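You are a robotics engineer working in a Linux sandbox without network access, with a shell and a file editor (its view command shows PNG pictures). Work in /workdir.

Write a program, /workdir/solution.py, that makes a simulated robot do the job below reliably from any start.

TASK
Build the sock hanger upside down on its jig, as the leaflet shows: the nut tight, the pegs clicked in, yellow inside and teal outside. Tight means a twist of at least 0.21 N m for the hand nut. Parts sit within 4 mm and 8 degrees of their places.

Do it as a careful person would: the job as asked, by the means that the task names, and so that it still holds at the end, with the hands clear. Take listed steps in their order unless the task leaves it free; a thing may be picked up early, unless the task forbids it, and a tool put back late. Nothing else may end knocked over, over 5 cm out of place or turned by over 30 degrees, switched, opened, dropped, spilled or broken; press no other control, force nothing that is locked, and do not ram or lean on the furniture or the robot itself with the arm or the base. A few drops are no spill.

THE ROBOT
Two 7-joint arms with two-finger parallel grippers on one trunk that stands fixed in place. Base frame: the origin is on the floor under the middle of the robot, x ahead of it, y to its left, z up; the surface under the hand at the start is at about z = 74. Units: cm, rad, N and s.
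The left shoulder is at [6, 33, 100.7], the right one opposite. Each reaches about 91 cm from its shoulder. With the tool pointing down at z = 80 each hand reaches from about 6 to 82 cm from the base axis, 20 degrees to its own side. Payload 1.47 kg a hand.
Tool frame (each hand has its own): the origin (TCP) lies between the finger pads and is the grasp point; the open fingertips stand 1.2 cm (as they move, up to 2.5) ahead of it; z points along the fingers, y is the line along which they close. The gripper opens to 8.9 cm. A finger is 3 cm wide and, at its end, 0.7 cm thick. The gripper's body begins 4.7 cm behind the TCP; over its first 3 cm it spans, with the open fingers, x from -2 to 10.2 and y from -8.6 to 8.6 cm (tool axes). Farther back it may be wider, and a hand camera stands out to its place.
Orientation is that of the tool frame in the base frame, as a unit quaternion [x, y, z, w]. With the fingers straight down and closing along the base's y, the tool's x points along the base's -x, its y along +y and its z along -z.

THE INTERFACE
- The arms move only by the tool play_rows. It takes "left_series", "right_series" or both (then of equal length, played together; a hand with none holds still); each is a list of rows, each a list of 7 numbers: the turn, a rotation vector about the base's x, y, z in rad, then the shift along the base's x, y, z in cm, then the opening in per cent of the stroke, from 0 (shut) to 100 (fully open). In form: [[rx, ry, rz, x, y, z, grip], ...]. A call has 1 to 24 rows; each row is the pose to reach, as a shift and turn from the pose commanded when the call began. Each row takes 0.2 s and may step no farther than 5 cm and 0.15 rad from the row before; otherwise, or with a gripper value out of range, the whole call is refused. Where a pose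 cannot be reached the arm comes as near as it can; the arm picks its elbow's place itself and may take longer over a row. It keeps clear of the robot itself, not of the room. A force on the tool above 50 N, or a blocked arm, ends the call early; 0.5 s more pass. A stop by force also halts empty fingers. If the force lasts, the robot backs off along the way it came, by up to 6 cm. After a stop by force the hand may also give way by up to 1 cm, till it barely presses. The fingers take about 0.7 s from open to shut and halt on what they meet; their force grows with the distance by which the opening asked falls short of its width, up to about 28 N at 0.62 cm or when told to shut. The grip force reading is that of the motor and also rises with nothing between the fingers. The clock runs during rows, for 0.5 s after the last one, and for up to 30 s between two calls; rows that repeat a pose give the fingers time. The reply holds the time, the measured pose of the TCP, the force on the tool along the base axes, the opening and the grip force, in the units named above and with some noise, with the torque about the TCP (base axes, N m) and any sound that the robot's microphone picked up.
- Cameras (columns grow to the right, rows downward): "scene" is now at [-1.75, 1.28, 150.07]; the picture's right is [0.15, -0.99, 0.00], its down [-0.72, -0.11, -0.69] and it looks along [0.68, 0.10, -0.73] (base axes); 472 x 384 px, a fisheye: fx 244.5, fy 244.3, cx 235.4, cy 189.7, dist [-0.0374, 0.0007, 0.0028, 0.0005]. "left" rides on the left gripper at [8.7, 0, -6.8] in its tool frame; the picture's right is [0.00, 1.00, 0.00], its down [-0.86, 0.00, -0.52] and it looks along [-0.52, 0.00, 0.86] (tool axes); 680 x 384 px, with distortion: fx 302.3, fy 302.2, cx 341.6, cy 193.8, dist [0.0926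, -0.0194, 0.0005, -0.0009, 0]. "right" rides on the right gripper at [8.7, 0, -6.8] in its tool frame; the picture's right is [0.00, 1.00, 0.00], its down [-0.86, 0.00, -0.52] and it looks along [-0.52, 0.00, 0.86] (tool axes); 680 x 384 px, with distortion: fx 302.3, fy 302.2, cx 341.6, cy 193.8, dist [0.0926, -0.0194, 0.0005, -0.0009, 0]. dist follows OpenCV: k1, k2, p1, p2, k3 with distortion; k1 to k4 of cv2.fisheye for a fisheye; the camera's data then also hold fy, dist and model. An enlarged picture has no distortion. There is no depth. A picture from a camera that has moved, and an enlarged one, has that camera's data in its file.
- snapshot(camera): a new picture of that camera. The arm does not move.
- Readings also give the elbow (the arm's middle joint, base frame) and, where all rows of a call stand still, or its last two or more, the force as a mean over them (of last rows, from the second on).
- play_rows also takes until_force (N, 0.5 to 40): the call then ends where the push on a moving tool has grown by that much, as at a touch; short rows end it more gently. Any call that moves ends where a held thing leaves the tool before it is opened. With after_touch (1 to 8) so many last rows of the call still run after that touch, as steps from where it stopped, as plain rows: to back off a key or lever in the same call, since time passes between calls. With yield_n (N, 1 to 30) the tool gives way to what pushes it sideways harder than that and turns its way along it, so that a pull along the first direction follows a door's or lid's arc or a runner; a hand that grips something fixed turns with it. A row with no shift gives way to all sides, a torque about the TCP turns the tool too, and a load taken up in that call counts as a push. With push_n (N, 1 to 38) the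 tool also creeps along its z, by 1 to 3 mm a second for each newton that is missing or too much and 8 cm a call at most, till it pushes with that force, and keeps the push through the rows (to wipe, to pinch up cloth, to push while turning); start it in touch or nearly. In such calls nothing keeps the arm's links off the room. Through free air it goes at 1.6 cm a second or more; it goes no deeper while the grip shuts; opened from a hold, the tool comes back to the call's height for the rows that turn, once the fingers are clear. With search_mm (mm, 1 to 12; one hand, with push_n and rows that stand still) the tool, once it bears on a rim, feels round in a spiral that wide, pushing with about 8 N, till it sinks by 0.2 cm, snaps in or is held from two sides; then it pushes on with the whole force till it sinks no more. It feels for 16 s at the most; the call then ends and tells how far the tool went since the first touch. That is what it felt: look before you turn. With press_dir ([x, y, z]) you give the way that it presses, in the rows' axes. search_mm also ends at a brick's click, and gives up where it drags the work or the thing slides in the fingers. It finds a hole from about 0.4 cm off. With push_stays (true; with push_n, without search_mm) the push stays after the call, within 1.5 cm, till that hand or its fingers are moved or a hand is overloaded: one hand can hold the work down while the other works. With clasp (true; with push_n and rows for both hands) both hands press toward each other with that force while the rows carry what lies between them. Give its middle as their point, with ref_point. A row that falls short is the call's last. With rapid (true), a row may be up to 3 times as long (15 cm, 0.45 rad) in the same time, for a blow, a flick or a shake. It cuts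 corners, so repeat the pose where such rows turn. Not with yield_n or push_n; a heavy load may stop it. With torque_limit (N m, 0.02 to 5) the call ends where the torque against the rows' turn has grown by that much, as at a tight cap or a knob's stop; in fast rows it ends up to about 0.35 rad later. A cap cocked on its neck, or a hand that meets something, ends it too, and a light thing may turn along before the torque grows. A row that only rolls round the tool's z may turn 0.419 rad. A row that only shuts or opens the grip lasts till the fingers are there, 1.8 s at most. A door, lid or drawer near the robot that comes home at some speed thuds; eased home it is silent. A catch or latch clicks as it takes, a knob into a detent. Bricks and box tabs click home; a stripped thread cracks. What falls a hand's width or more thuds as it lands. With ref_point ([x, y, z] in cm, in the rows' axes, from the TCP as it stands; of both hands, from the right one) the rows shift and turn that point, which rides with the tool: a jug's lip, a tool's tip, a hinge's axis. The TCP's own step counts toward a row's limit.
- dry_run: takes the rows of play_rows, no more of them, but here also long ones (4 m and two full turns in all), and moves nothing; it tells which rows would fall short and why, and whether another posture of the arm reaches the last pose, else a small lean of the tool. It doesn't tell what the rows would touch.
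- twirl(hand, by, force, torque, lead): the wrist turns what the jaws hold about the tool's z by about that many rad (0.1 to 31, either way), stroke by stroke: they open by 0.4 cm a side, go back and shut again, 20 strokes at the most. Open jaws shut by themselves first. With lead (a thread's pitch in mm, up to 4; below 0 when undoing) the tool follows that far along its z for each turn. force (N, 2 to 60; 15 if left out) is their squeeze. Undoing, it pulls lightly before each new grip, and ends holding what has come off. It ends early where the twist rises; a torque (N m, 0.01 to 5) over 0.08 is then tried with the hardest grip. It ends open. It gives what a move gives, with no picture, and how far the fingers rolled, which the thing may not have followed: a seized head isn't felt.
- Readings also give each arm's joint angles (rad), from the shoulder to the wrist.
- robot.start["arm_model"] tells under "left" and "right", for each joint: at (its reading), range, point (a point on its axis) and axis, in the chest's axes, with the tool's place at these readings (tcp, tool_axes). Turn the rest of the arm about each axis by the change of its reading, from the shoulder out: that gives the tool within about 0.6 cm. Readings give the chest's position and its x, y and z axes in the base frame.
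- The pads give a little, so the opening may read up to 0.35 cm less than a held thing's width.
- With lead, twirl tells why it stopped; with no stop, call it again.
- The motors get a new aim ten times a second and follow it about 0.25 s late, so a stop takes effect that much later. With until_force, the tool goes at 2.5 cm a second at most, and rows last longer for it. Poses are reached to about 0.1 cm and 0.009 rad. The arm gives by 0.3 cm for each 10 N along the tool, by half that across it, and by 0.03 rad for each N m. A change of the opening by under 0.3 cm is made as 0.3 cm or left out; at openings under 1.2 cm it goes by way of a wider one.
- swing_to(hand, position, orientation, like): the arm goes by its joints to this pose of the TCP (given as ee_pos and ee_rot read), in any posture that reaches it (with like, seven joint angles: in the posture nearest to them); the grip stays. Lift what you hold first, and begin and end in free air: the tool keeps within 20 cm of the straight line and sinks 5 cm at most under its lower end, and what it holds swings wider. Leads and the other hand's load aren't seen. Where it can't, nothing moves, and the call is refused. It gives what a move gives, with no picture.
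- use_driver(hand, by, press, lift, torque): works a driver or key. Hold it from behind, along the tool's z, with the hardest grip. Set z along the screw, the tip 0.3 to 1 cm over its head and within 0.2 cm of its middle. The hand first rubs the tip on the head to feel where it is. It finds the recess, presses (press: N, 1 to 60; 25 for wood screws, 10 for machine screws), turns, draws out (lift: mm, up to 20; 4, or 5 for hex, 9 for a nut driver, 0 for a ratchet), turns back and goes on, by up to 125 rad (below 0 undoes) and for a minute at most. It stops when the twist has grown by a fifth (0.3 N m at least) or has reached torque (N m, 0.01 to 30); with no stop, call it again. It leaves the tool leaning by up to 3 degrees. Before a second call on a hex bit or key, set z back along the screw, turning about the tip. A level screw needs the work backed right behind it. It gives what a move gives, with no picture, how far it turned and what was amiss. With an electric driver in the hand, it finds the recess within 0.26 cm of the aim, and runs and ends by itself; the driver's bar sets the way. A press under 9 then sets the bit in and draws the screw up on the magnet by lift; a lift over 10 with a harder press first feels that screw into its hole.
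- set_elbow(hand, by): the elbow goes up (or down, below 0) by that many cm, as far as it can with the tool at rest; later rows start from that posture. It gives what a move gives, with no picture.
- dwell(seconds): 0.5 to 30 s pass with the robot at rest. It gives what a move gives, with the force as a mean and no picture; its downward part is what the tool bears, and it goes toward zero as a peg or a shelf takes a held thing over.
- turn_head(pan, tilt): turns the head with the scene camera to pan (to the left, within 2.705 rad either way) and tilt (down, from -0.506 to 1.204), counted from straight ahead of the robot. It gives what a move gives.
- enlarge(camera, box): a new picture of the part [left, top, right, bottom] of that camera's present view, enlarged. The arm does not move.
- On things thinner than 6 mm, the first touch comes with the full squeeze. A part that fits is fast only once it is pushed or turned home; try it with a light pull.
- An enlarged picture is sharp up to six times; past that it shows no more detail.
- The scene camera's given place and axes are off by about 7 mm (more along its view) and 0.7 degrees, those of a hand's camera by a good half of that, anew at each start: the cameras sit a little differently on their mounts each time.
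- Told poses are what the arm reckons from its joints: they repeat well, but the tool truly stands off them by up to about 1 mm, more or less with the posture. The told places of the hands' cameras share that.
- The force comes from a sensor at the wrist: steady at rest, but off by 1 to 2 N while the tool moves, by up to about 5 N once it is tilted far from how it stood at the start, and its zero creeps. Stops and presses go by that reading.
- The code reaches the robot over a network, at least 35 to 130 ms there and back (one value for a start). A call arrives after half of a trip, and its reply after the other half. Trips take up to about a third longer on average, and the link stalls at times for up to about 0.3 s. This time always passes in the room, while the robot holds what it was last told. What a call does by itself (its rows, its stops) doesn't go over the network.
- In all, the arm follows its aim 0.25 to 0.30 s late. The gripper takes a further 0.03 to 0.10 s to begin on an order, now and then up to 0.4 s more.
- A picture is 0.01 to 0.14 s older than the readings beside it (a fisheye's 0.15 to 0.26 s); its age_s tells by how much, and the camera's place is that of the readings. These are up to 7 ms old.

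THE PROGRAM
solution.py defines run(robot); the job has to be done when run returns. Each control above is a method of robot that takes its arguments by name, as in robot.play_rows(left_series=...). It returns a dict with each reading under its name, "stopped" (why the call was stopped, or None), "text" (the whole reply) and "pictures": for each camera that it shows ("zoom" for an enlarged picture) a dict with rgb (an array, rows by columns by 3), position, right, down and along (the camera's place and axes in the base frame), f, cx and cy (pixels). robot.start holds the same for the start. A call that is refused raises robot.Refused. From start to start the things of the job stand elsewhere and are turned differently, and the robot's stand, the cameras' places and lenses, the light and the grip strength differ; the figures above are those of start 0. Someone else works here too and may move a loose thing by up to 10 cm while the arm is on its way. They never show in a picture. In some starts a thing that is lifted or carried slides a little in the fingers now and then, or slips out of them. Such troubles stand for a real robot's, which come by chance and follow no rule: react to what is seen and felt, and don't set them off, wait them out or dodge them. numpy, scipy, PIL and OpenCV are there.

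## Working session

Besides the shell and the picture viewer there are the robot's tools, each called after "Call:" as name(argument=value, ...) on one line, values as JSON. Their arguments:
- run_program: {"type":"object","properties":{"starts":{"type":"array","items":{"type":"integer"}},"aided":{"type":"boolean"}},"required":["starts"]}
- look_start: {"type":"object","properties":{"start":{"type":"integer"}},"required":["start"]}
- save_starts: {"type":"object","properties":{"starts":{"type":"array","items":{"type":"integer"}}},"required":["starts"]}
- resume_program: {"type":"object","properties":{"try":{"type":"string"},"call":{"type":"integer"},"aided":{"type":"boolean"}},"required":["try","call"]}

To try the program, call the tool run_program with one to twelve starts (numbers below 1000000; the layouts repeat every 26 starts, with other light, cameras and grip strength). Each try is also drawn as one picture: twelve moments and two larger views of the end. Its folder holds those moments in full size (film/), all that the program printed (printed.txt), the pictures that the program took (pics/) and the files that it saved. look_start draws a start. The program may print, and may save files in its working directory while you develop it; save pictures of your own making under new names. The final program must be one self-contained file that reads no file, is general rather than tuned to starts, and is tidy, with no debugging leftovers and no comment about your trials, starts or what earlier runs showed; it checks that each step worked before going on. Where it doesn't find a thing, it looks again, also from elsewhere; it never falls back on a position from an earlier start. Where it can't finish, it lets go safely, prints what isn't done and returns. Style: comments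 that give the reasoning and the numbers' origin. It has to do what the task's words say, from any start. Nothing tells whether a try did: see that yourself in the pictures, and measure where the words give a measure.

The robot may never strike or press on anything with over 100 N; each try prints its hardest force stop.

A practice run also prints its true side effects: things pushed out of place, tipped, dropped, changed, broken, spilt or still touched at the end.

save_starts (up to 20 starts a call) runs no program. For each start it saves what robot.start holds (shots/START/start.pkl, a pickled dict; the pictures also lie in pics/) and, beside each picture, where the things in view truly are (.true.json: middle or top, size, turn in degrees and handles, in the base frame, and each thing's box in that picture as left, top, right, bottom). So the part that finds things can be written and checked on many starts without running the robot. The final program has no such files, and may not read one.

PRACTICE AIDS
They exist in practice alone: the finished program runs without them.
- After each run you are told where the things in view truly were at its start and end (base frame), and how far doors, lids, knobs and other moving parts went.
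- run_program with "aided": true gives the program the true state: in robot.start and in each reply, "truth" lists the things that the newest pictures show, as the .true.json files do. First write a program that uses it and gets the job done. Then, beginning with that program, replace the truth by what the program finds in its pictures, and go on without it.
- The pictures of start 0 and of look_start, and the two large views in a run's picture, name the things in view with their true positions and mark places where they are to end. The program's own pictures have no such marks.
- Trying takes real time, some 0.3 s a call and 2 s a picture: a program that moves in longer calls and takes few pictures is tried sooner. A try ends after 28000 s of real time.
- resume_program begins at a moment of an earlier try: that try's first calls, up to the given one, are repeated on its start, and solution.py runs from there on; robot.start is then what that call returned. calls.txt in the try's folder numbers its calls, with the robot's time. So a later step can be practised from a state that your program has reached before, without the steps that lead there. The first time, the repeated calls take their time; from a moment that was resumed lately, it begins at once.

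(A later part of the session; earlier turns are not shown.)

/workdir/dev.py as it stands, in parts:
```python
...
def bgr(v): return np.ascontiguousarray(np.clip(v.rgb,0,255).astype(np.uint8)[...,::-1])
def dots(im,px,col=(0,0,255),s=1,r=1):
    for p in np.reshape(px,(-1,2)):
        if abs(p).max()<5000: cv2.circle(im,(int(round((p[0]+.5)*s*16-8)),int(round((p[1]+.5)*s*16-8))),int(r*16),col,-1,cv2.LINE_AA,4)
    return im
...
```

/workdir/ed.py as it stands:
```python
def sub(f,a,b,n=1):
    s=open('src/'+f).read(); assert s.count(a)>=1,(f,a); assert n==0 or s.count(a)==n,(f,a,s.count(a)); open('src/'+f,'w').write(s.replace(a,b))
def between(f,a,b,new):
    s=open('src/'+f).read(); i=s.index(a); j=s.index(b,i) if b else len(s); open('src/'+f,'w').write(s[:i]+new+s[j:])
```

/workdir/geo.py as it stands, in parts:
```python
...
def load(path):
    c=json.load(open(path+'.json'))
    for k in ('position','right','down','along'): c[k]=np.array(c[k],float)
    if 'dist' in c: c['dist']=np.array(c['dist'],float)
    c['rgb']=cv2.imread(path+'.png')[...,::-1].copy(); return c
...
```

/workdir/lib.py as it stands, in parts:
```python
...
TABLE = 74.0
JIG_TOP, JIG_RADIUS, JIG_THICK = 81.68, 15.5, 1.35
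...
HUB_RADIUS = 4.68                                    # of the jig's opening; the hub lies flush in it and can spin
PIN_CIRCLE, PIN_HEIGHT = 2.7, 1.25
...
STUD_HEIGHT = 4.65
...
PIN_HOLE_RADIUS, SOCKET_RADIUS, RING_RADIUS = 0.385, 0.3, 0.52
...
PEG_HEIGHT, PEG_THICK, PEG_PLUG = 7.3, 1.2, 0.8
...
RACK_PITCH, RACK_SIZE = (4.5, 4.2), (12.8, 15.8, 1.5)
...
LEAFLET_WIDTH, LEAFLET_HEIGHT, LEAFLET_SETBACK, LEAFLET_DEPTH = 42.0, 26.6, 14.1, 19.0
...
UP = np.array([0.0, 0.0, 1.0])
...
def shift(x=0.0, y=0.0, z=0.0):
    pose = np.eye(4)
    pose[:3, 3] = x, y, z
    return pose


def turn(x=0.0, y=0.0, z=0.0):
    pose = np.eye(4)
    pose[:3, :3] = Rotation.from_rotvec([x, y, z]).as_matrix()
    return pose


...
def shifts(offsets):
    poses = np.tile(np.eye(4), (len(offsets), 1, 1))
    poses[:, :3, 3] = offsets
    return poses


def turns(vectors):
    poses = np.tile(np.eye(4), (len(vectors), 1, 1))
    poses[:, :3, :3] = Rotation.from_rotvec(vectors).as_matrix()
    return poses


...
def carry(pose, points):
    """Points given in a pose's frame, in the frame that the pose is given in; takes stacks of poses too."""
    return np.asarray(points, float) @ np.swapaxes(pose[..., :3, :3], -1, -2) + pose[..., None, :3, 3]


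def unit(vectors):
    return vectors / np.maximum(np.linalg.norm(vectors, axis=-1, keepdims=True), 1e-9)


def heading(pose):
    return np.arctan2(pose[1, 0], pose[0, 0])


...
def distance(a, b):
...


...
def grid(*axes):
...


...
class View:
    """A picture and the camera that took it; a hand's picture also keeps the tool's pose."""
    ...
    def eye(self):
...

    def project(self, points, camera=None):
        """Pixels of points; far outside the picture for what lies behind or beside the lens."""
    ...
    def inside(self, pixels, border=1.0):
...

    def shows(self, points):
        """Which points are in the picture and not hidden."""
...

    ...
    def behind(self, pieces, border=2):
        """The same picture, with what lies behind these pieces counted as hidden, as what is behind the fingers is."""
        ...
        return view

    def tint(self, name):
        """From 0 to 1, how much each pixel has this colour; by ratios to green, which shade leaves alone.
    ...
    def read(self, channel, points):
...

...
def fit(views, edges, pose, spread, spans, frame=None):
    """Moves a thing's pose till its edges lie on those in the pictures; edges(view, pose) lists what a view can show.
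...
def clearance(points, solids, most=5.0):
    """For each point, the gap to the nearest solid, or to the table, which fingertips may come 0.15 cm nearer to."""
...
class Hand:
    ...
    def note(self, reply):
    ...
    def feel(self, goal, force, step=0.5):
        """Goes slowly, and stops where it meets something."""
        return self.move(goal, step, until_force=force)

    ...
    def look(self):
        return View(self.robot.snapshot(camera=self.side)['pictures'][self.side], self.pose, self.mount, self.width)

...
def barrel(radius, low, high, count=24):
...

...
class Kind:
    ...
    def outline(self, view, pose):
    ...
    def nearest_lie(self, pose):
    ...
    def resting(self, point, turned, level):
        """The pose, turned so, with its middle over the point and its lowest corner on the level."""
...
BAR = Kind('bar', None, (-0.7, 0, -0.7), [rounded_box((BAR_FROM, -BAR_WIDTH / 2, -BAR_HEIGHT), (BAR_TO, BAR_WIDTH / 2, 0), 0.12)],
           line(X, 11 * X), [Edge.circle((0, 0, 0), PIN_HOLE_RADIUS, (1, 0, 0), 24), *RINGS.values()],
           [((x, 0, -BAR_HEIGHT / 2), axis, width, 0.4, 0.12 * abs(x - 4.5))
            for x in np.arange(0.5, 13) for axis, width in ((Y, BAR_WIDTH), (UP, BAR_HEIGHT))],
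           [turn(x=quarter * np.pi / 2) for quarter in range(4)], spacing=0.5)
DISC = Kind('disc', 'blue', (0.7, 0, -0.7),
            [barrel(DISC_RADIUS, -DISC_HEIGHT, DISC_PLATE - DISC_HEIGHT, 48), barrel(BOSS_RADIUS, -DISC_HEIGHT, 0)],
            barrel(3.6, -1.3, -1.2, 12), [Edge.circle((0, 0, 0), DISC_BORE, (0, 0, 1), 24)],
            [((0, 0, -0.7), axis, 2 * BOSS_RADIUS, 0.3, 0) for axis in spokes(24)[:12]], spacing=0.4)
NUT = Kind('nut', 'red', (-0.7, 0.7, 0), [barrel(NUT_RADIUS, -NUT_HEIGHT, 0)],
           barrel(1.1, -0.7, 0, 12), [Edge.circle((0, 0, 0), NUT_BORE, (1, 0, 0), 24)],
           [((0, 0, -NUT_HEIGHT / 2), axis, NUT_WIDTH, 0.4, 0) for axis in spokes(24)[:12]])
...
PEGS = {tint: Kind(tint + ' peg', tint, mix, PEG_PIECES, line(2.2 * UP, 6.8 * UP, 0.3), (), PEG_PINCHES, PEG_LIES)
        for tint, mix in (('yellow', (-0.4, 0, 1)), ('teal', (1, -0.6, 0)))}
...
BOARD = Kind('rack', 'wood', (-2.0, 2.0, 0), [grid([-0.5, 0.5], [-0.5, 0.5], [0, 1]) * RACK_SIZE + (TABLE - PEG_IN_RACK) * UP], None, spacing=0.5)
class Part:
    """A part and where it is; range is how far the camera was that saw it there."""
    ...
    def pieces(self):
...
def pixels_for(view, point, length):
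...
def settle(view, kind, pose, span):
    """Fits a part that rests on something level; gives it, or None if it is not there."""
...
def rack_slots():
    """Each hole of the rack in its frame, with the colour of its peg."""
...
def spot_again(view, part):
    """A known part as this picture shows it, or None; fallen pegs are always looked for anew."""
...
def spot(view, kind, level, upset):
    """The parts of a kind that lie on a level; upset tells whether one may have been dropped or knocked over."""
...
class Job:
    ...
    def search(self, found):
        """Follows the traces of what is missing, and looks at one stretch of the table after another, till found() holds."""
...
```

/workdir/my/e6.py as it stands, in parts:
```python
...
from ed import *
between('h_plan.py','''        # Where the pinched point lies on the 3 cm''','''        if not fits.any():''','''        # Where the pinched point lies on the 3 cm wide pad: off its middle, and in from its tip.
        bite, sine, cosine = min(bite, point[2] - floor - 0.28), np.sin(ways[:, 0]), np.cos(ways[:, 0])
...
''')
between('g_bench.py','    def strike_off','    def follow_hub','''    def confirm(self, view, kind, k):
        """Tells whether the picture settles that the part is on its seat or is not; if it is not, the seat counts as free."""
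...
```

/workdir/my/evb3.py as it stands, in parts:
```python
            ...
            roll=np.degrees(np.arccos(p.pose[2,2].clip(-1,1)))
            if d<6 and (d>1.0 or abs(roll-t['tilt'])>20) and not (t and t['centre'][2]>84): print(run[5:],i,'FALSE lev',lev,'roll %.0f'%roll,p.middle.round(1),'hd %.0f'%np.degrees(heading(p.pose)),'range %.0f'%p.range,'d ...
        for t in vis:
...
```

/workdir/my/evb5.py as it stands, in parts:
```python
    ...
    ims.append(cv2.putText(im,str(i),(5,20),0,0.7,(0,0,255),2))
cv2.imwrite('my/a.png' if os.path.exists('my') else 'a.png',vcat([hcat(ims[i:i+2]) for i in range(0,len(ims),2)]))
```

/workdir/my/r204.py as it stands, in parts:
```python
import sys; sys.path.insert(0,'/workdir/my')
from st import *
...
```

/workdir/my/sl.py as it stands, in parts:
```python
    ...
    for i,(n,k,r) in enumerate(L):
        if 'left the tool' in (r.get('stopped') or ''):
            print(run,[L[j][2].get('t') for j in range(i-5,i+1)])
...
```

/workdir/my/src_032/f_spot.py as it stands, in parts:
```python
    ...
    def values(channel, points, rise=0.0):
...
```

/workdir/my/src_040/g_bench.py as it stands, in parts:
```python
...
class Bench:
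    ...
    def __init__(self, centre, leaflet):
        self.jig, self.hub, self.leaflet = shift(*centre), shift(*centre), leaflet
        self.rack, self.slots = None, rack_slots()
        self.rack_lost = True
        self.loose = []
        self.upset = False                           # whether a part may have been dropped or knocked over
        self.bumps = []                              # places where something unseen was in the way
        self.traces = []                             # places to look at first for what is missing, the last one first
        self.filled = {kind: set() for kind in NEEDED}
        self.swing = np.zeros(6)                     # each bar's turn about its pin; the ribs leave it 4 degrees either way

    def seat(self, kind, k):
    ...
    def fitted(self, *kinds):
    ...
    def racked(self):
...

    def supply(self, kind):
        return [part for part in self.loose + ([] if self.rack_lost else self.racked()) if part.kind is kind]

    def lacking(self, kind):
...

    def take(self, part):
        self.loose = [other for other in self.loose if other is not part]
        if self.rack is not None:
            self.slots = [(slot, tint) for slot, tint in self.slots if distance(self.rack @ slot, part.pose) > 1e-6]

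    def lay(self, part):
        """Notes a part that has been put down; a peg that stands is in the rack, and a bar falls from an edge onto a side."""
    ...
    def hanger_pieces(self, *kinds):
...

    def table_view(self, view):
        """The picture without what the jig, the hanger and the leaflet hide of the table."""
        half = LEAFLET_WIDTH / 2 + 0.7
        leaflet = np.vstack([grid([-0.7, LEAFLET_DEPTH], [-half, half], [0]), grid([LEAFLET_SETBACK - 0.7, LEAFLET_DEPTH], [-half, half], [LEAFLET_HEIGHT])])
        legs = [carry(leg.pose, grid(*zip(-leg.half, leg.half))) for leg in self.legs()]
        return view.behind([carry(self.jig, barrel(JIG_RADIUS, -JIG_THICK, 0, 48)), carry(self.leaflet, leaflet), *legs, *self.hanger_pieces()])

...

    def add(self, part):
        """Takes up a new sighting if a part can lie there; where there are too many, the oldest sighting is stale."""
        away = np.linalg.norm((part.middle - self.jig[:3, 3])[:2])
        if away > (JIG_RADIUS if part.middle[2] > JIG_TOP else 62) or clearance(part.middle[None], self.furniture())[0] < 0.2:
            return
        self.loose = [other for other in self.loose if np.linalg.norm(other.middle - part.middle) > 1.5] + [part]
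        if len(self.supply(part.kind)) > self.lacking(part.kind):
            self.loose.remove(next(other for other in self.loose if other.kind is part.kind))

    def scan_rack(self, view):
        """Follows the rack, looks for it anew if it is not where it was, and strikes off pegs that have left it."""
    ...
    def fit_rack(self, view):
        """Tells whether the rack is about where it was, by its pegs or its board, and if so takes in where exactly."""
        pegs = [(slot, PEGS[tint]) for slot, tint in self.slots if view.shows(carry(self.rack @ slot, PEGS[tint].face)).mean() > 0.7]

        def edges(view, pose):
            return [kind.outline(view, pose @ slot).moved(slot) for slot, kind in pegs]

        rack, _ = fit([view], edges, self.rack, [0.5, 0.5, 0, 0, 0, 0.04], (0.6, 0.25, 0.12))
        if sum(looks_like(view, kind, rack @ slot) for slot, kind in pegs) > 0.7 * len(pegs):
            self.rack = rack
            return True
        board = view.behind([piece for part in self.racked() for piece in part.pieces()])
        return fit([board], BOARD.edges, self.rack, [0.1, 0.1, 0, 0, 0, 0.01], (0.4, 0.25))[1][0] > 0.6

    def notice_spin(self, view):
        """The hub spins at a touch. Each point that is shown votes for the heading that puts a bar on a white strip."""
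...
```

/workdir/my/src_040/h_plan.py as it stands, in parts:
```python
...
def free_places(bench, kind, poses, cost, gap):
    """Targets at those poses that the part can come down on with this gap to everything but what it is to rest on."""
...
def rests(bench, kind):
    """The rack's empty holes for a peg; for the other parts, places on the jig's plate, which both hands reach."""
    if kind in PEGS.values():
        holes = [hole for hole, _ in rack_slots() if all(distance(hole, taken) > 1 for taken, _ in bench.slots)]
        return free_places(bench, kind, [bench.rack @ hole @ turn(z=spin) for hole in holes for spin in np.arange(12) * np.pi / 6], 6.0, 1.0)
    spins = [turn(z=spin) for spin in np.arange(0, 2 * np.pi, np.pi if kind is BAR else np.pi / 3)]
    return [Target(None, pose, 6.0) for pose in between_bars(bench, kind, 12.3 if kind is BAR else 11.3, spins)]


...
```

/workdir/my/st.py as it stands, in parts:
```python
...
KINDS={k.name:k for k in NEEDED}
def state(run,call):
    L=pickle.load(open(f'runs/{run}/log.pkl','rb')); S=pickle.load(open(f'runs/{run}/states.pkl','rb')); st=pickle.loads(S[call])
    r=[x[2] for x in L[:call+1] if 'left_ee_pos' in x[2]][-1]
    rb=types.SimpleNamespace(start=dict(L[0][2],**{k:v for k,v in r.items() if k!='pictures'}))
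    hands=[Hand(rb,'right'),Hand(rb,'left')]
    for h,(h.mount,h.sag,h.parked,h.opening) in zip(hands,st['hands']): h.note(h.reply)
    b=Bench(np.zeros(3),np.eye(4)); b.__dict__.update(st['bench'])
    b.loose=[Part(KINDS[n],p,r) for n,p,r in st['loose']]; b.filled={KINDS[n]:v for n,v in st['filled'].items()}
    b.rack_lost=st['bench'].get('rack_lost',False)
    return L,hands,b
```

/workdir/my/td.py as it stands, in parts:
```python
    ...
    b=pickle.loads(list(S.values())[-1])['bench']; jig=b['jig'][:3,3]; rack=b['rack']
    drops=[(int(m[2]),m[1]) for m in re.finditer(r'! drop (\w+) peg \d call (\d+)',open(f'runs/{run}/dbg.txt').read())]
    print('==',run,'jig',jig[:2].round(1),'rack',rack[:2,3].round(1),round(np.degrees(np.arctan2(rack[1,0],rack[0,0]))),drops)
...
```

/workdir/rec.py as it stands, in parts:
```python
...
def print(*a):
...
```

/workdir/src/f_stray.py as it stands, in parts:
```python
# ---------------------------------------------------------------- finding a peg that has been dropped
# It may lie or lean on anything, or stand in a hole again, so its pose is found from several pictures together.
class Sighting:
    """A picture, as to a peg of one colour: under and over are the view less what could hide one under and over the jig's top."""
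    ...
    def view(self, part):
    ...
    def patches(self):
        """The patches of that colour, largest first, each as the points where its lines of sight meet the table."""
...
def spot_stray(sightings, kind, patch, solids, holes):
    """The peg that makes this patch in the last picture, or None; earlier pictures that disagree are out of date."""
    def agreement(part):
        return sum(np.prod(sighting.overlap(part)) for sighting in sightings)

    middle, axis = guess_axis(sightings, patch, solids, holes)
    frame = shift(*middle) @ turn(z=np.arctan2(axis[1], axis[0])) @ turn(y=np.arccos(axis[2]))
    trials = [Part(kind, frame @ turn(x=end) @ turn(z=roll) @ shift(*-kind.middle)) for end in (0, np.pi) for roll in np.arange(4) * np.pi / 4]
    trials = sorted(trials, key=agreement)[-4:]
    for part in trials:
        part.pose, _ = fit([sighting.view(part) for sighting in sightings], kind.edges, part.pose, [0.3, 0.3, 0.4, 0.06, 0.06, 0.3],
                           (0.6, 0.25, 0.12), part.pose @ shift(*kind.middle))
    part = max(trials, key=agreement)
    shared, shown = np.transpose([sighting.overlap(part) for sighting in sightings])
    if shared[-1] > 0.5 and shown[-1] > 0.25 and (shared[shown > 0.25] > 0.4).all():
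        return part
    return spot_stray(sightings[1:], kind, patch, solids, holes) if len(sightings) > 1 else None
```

```bash
cd /workdir && python3 - <<'E'
from ed import *
sub('g_bench.py','''        self.loose = []
        self.upset''','''        self.loose = []
        self.sightings = {kind: [] for kind in PEGS.values()}                             # of dropped pegs, since one was last touched
        self.upset''')
sub('g_bench.py','''    def supply(self, kind):''','''    def holes(self):
        """The rack's empty holes."""
        return [self.rack @ hole for hole, _ in rack_slots() if all(distance(hole, taken) > 1 for taken, _ in self.slots)]

    def supply(self, kind):''')
sub('g_bench.py','''    def take(self, part):
        self.loose =''','''    def take(self, part):
        if part in self.loose:
            self.sightings[part.kind] = []
        self.loose =''')
between('g_bench.py','    def table_view(self, view):','    def add(self, part):','''    def leaflet_piece(self):
        half = LEAFLET_WIDTH / 2 + 0.7
        return carry(self.leaflet, np.vstack([grid([-0.7, LEAFLET_DEPTH], [-half, half], [0]),
                                              grid([LEAFLET_SETBACK - 0.7, LEAFLET_DEPTH], [-half, half], [LEAFLET_HEIGHT])]))

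    def rack_view(self, view):
        """The picture without the pegs in the rack."""
        return view.behind([piece for part in self.racked() for piece in part.pieces()])

    def table_view(self, view):
        """The picture without what the jig, the hanger and the leaflet hide of the table."""
        legs = [carry(leg.pose, grid(*zip(-leg.half, leg.half))) for leg in self.legs()]
        return view.behind([carry(self.jig, barrel(JIG_RADIUS, -JIG_THICK, 0, 48)), self.leaflet_piece(), *legs, *self.hanger_pieces()])

    def plate_view(self, view, kind):
        """The picture without what could pass for this kind of part on the jig's plate; the hub has the disc's colour."""
        hub = [carry(self.hub, barrel(HUB_RADIUS + 0.2, 0, PIN_HEIGHT))] if kind is DISC else []
        return view.behind([*hub, carry(self.hub, barrel(0.7, 0, STUD_HEIGHT)), *self.hanger_pieces()])

    def sighting(self, view, kind):
        """The picture as to a dropped peg: its colour counts where it is not that of a known peg, a socket's ring or the leaflet."""
        known = [piece for part in self.racked() + self.fitted(kind) + self.loose if part.kind is kind for piece in part.pieces()]
        rings = [carry(self.seat(kind, k), barrel(RING_RADIUS, PEG_PLUG, PEG_PLUG)) for k in self.filled[BAR]]
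        explained = view.behind([*known, *rings, self.leaflet_piece()], pixels_for(view, self.jig[:3, 3], 0.3)).hidden
        over = self.rack_view(self.plate_view(view, kind))
        return Sighting(self.table_view(over), over, cv2.morphologyEx(view.tint(kind.tint), cv2.MORPH_CLOSE, np.ones((3, 3))) * (1 - explained))

    # ---- keeping track
    def scan(self, view):
        """Checks the known loose parts that this picture should show, forgets those that have gone, and adds new ones."""
        levels = [level for level in (JIG_TOP, TABLE) if view.eye[2] > level + 4]
        if JIG_TOP in levels:
            self.notice_spin(view)
        table = self.table_view(view)
        self.scan_rack(table)
        table = self.rack_view(table)

        def seen(kind, level):
            return table if level < JIG_TOP else self.plate_view(view, kind)

        for part in list(self.loose):
            there = seen(part.kind, part.middle[2])
            close = np.linalg.norm(part.middle - view.eye) < max(part.range, 40) and view.eye[2] > part.middle[2] + 3.5
            if close and there.shows(carry(part.pose, part.kind.face)).mean() > 0.5:
                self.loose.remove(part)
                again = None if part.kind in PEGS.values() else spot_again(there, part)
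                self.loose += [again] if again else []
        for kind in (BAR, DISC, NUT):
            for level in levels if self.lacking(kind) else ():
                there = seen(kind, level).behind([piece for part in self.loose if part.kind is kind for piece in part.pieces()])
                for part in spot(there, kind, level, self.upset):
                    self.add(self.bed(there, part) if kind is BAR else part)
        for kind in () if self.rack_lost else PEGS.values():
            while len(self.supply(kind)) < self.lacking(kind) and self.find_stray(view, kind):
                pass

    def find_stray(self, view, kind):
        """Looks for a peg that is neither in its place in the rack nor on the hanger, and tells whether it found one."""
        sightings, holes, solids = self.sightings[kind][-2:] + [self.sighting(view, kind)], self.holes(), self.solids()
        found = (spot_stray(sightings, kind, patch, solids, np.array(holes)[:, :3, 3]) for patch in sightings[-1].patches()[:3])
        part = next((part for part in found if part and np.linalg.norm(part.middle - self.jig[:3, 3]) < 62), None)
        if part is None:
            return False
        self.sightings[kind] = sightings
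        hole = min(holes, key=lambda hole: distance(hole, part.pose))
        if part.pose[2, 2] > np.cos(0.1) and distance(hole, part.pose) < 0.7:
            self.lay(Part(kind, shift(*hole[:3, 3]) @ turn(z=heading(part.pose))))
        else:
            self.loose.append(laid_flat(sightings[-1].view(part), part))
        return True

    def bed(self, view, bar):
        """A bar is sighted as if on the bare table or plate; this lifts it, along the line of sight, onto what it lies on."""
        middle, spine, solids = bar.middle, carry(bar.pose, BAR.spine), self.solids(but=bar)
        if clearance(spine, solids).min() > 0.1 or clearance(spine, self.legs()).min() < 0.1:
            return bar
        rise, tilt = grid(np.arange(0, 3.5, 0.15), sorted(np.linspace(-0.45, 0.45, 13), key=abs)).T
        poses = (shifts(middle + rise[:, None] * (view.eye - middle) / (view.eye - middle)[2])
                 @ turns(tilt[:, None] * unit(np.cross(UP, spine[-1] - spine[0]))) @ shift(*-middle) @ bar.pose)
        clear = clearance(carry(poses, BAR.spine), solids).min(-1) > 0.45
        return clear.any() and settle(view, BAR, poses[clear.argmax()], 0.7) or bar

''')
sub('g_bench.py','''        board = view.behind([piece for part in self.racked() for piece in part.pieces()])
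        return fit([board], BOARD''','''        return fit([self.rack_view(view)], BOARD''')
sub('h_plan.py','''        holes = [hole for hole, _ in rack_slots() if all(distance(hole, taken) > 1 for taken, _ in bench.slots)]
        return free_places(bench, kind, [bench.rack @ hole @ turn(z=spin) for hole in holes for spin''','''        return free_places(bench, kind, [hole @ turn(z=spin) for hole in bench.holes() for spin''')
sub('f_stray.py','''    part = max(trials, key=agreement)
''','''    part = max(trials, key=agreement)
    part.range = np.linalg.norm(part.middle - sightings[-1].over.eye)
''')
open('src/f_stray.py','a').write('''

def laid_flat(view, peg):
    """A peg that is about level on the table, the rack or the jig's plate has its height and tilt from them, and only slides."""
    lie = peg.kind.nearest_lie(peg.pose)
    turned = turn(z=np.arctan2(peg.pose[1, 2], peg.pose[0, 2]) - np.arctan2(lie[1, 2], lie[0, 2])) @ lie
    for level in (TABLE, TABLE + RACK_SIZE[2], JIG_TOP):
        pose = peg.kind.resting(peg.middle, turned, level)
        if abs(pose[2, 2] - peg.pose[2, 2]) < 0.13 and abs(Part(peg.kind, pose).middle - peg.middle)[2] < 0.5:
            return settle(view, peg.kind, pose, 0.4) or peg
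    return peg
''')
E
./build.sh; cat > my/sy.py <<'E'
"""replays the pictures after each dropped peg through scan"""
import sys,re,time; sys.path.insert(0,'/workdir/my')
from st import *
from col import mounts_of
import lib
ims=[]
for run in sys.argv[1:]:
    txt=open(f'runs/{run}/dbg.txt').read(); S=pickle.load(open(f'runs/{run}/states.pkl','rb'))
    blocks=re.split(r'^@ ',txt,flags=re.M)[1:]; calls=[int(b.split()[0]) for b in blocks]
    for bi,blk in enumerate(blocks[:-1]):
        if ' peg' not in blk[:20] or not ('left the tool' in blk or 'slipped' in blk): continue
        L,hands,b=state(run,calls[bi+1]); kind=KINDS[' '.join(blk.split()[1:3])]
        H={h.side:h for h in hands}; b.loose=[p for p in b.loose if p.kind is not kind]; b.sightings={k:[] for k in PEGS.values()}
        m=re.search(r'! drop .*? call (\d+)',blk)
        start=int(m[1]) if m else next(i for i in range(calls[bi],calls[bi+1]) if 'left the tool' in str(L[i][2].get('stopped')))
        print('==',run,kind.name,start,'lack',b.lacking(kind),'supply',len(b.supply(kind)))
        last=L[start-1][2]; tr=None; n=0
        T=[]
        for i in range(start,len(L)):
            name,k,r=L[i]
            if 'left_ee_pos' in r: last=r
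            if i>calls[bi+1] and ('until_force' in k) or n>=5: break
            T+=[t for t in r.get('truth',[]) if kind.name.split()[0]+' swivel' in t['name']]
            if name=='snapshot' and k['camera']!='scene':
                h=H[k['camera']]; h.note(last); v=View(r['pictures'][h.side],h.pose,h.mount,h.width); t0=time.time(); s0=len(b.slots); b.scan(v); n+=1
                P=[p for p in b.loose if p.kind is kind]+b.racked()[s0:]
                im=bgr(v)
                for p in P:
                    t=min(T[::-1],key=lambda t:round(np.linalg.norm(t['centre']-p.middle),0)) if T else None
                    print('  ',i,'range %.0f'%p.range,p.middle.round(2),'tilt %.0f'%np.degrees(np.arccos(p.pose[2,2])),'Yz %.2f'%p.pose[2,1],'| true',t and (t['centre'],t['tilt']),'n',len(b.sightings[kind]),'%.1fs'%(time.time()-t0),'slot' if p not in b.loose else '')
                    c=v.project(p.middle); z=int(np.clip(6*302/np.linalg.norm(p.middle-v.eye),30,150))
                    if v.inside(c):
                        e=carry(p.pose,kind.outline(v,p.pose).points); M=np.float32([[110/z,0,110-c[0]*110/z],[0,110/z,110-c[1]*110/z]])
                        crop=cv2.warpAffine(im,M,(220,220),flags=cv2.INTER_CUBIC); dots(crop,(v.project(e)-c)*110/z+110,(0,0,255),1,0.8)
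                        ims.append(cv2.putText(crop,f'{run[-3:]}:{i}',(3,14),0,0.45,(255,255,255),1))
                if not P: print('  ',i,'none %.1fs'%(time.time()-t0))
        del L
while len(ims)%8: ims.append(np.zeros((220,220,3),np.uint8))
if ims: cv2.imwrite('my/a.png',np.vstack([np.hstack(ims[i:i+8]) for i in range(0,len(ims),8)]))
E
python3 my/sy.py 034_start204 034_start200 033_start130 033_start131 033_start133 033_start137 033_start139 2>&1 | cut -c1-150
```

```text
== 034_start204 teal peg 378 lack 4 supply 3
   380 none 0.1s
   382 range 34 [ 37.46 -25.59  74.61] tilt 81 Yz 0.81 | true ([37.4, -25.5, 74.6], 90) n 1 0.6s 
   384 range 25 [ 37.32 -25.6   74.6 ] tilt 90 Yz 1.00 | true ([37.4, -25.5, 74.6], 90) n 2 0.5s 
== 033_start130 yellow peg 333 lack 3 supply 2
   335 none 0.1s
   338 range 30 [ 53.64 -16.78  77.25] tilt 140 Yz 0.22 | true ([53.0, -15.5, 74.8], 95) n 1 0.4s 
   340 range 30 [ 53.64 -16.78  77.25] tilt 140 Yz 0.22 | true ([53.0, -15.5, 74.8], 95) n 1 0.1s 
== 033_start130 teal peg 472 lack 3 supply 2
   474 range 45 [ 56.74 -16.04  81.37] tilt 27 Yz -0.03 | true ([38.4, -8.6, 85.9], 1) n 1 0.3s 
   476 range 33 [ 58.57 -18.08  75.25] tilt 83 Yz 0.01 | true ([38.4, -8.6, 85.9], 1) n 2 0.4s 
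   478 range 33 [ 58.57 -18.08  75.25] tilt 83 Yz 0.01 | true ([38.4, -8.6, 85.9], 1) n 2 0.1s 
== 033_start131 yellow peg 367 lack 2 supply 1
   369 range 57 [ 35.86 -32.98  76.2 ] tilt 75 Yz 0.07 | true ([36.4, -30.5, 78.4], 0) n 1 0.3s 
   371 range 0 [ 36.41 -30.54  78.35] tilt 0 Yz 0.00 | true ([36.4, -30.5, 78.4], 0) n 2 0.5s slot
== 033_start133 yellow peg 469 lack 1 supply 0
   471 none 0.1s
   473 range 0 [ 26.92 -29.93  78.35] tilt 0 Yz -0.00 | true ([27.0, -30.0, 78.4], 0) n 1 0.5s slot
   475 none 0.1s
   477 none 0.0s
   479 none 0.0s
== 033_start137 yellow peg 343 lack 5 supply 4
   345 range 44 [ 60.46 -24.53  80.46] tilt 152 Yz 0.19 | true ([60.6, -25.7, 76.2], 90) n 1 0.3s 
   347 range 24 [ 60.68 -25.75  76.1 ] tilt 90 Yz 1.00 | true ([60.6, -25.7, 76.2], 90) n 2 0.6s 
== 033_start137 teal peg 579 lack 3 supply 2
   581 none 0.1s
   583 none 0.1s
   585 range 0 [ 61.37 -32.61  78.35] tilt 0 Yz 0.00 | true ([73.6, 0.8, 85.9], 0) n 1 0.3s slot
   587 none 0.0s
   589 none 0.1s
== 033_start139 yellow peg 482 lack 3 supply 2
   484 range 50 [39.64 14.92 76.45] tilt 75 Yz 0.30 | true ([39.6, 14.4, 76.2], 90) n 1 0.2s 
   486 range 31 [39.48 14.48 76.34] tilt 78 Yz 0.70 | true ([39.6, 14.4, 76.2], 90) n 2 0.5s 
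   488 range 17 [39.52 14.46 76.36] tilt 82 Yz 0.93 | true ([39.6, 14.4, 76.2], 90) n 3 0.6s 
== 033_start139 teal peg 795 lack 2 supply 1
   797 none 0.1s
   799 none 0.1s
   802 range 29 [47.45 16.14 76.1 ] tilt 90 Yz 1.00 | true ([47.5, 16.0, 76.2], 90) n 1 0.5s 
   804 range 21 [47.41 16.15 76.1 ] tilt 90 Yz 1.00 | true ([47.5, 16.0, 76.2], 90) n 2 0.4s 
```

View /workdir/my/a.png

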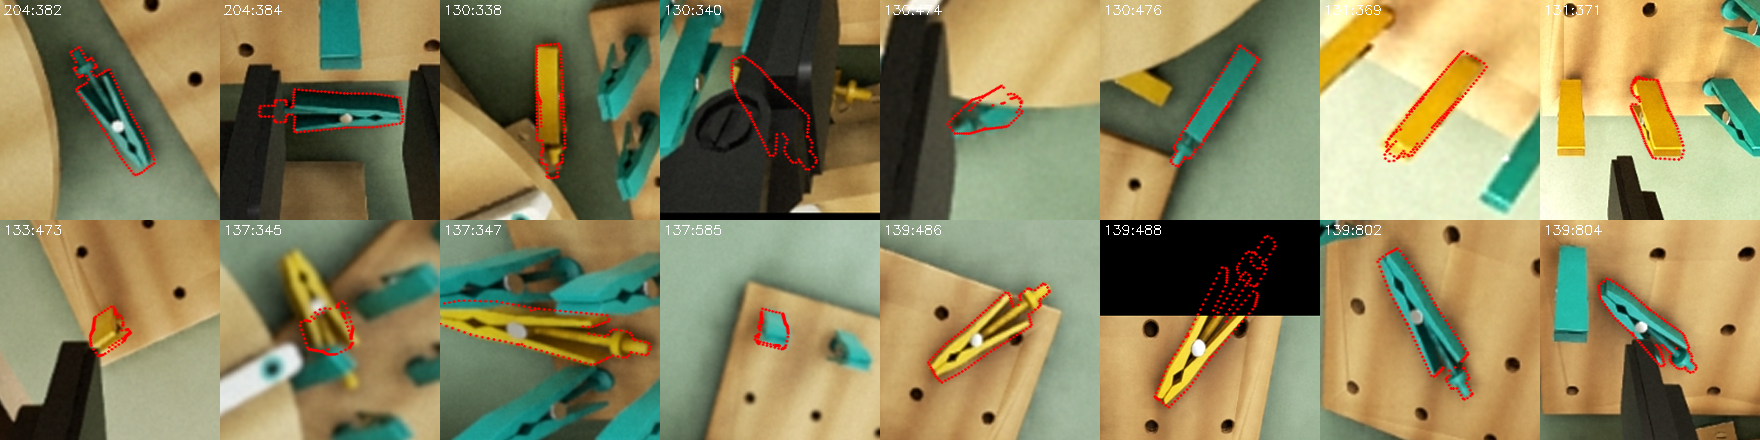

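```bash
cd /workdir && cp my/a.png my/b.png; python3 my/sy.py 033_start140 033_start141 033_start146 033_start147 033_start151 033_start152 2>&1 | cut -c1-150
```

```text
== 033_start140 yellow peg 294 lack 3 supply 2
   296 none 0.1s
   298 range 33 [ 45.76 -12.46  76.  ] tilt 119 Yz -0.12 | true ([46.2, -11.8, 75.4], 108) n 1 0.4s 
   300 range 33 [ 45.76 -12.46  76.  ] tilt 119 Yz -0.12 | true ([46.2, -11.8, 75.4], 108) n 1 0.1s 
== 033_start140 teal peg 361 lack 6 supply 5
   363 range 50 [ 45.09 -16.39  78.25] tilt 176 Yz 0.05 | true ([45.0, -15.9, 78.3], 0) n 1 0.3s 
   365 range 0 [ 45.01 -15.86  78.35] tilt 0 Yz -0.00 | true ([45.0, -15.9, 78.3], 0) n 2 0.5s slot
== 033_start141 yellow peg 417 lack 1 supply 0
   419 range 41 [53.8  -9.87 82.45] tilt 95 Yz -0.00 | true ([53.7, -10.4, 82.5], 95) n 1 0.3s 
   421 range 22 [ 53.59 -10.05  82.45] tilt 95 Yz -0.00 | true ([53.7, -10.4, 82.5], 95) n 2 0.5s 
== 033_start141 teal peg 481 lack 6 supply 5
   483 range 46 [67.02 -9.24 77.36] tilt 153 Yz 0.26 | true ([46.6, -19.5, 78.3], 0) n 1 0.2s 
   485 range 38 [68.3  -9.32 74.77] tilt 95 Yz -0.00 | true ([46.6, -19.5, 78.3], 0) n 2 0.5s 
   487 range 33 [67.27 -9.46 74.43] tilt 102 Yz 0.82 | true ([46.6, -19.5, 78.3], 0) n 3 0.6s 
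== 033_start146 yellow peg 321 lack 3 supply 2
   323 none 0.1s
   326 range 32 [ 57.97 -19.07  75.37] tilt 119 Yz 0.02 | true ([58.0, -18.6, 74.6], 90) n 1 0.4s 
   328 range 32 [ 57.97 -19.07  75.37] tilt 119 Yz 0.02 | true ([58.0, -18.6, 74.6], 90) n 1 0.1s 
== 033_start146 teal peg 510 lack 2 supply 1
   512 none 0.1s
   514 none 0.1s
   516 none 0.3s
   518 range 40 [ 47.85 -19.54  74.77] tilt 95 Yz 0.00 | true ([37.9, -12.5, 85.9], 0) n 1 0.3s 
   520 range 40 [ 47.85 -19.54  74.77] tilt 95 Yz 0.00 | true ([37.9, -12.5, 85.9], 0) n 1 0.0s 
== 033_start147 yellow peg 382 lack 3 supply 2
   384 range 54 [ 40.38 -17.32  75.75] tilt 113 Yz 0.59 | true ([41.0, -15.6, 78.3], 0) n 1 0.3s 
   386 range 0 [ 40.86 -15.58  78.35] tilt 0 Yz -0.00 | true ([41.0, -15.6, 78.3], 0) n 2 0.5s slot
   389 none 0.2s
   391 none 0.0s
   393 none 0.0s
== 033_start151 yellow peg 451 lack 1 supply 0
   453 none 0.1s
   455 range 34 [ 51.9  -45.89  75.69] tilt 117 Yz 0.47 | true ([52.5, -44.5, 78.5], 22) n 1 0.3s 
   457 range 15 [ 52.41 -44.21  78.51] tilt 20 Yz 0.23 | true ([52.5, -44.5, 78.5], 22) n 2 0.5s 
   459 range 30 [ 52.33 -44.2   78.44] tilt 22 Yz 0.23 | true ([52.5, -44.5, 78.5], 22) n 3 0.6s 
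   461 range 37 [ 52.33 -44.5   78.38] tilt 20 Yz 0.28 | true ([52.5, -44.5, 78.5], 22) n 3 0.6s 
== 033_start151 teal peg 774 lack 6 supply 5
   776 range 50 [ 58.21 -34.8   79.14] tilt 58 Yz 0.01 | true ([58.0, -33.7, 78.4], 18) n 1 0.3s 
   778 range 50 [ 58.21 -34.8   79.14] tilt 58 Yz 0.01 | true ([58.0, -33.7, 78.4], 18) n 1 0.0s 
   780 none 0.2s
   782 range 20 [ 74.96 -21.53  76.88] tilt 36 Yz 0.57 | true ([58.0, -33.7, 78.4], 18) n 2 0.5s 
   784 range 20 [ 74.96 -21.53  76.88] tilt 36 Yz 0.57 | true ([58.0, -33.7, 78.4], 18) n 2 0.3s 
== 033_start152 yellow peg 335 lack 3 supply 2
   338 range 49 [ 33.86 -34.28  77.95] tilt 61 Yz 0.24 | true ([34.0, -34.0, 76.4], 95) n 1 0.3s 
   341 range 20 [ 33.91 -34.06  77.09] tilt 110 Yz 0.40 | true ([34.0, -34.0, 76.4], 95) n 2 0.5s 
```

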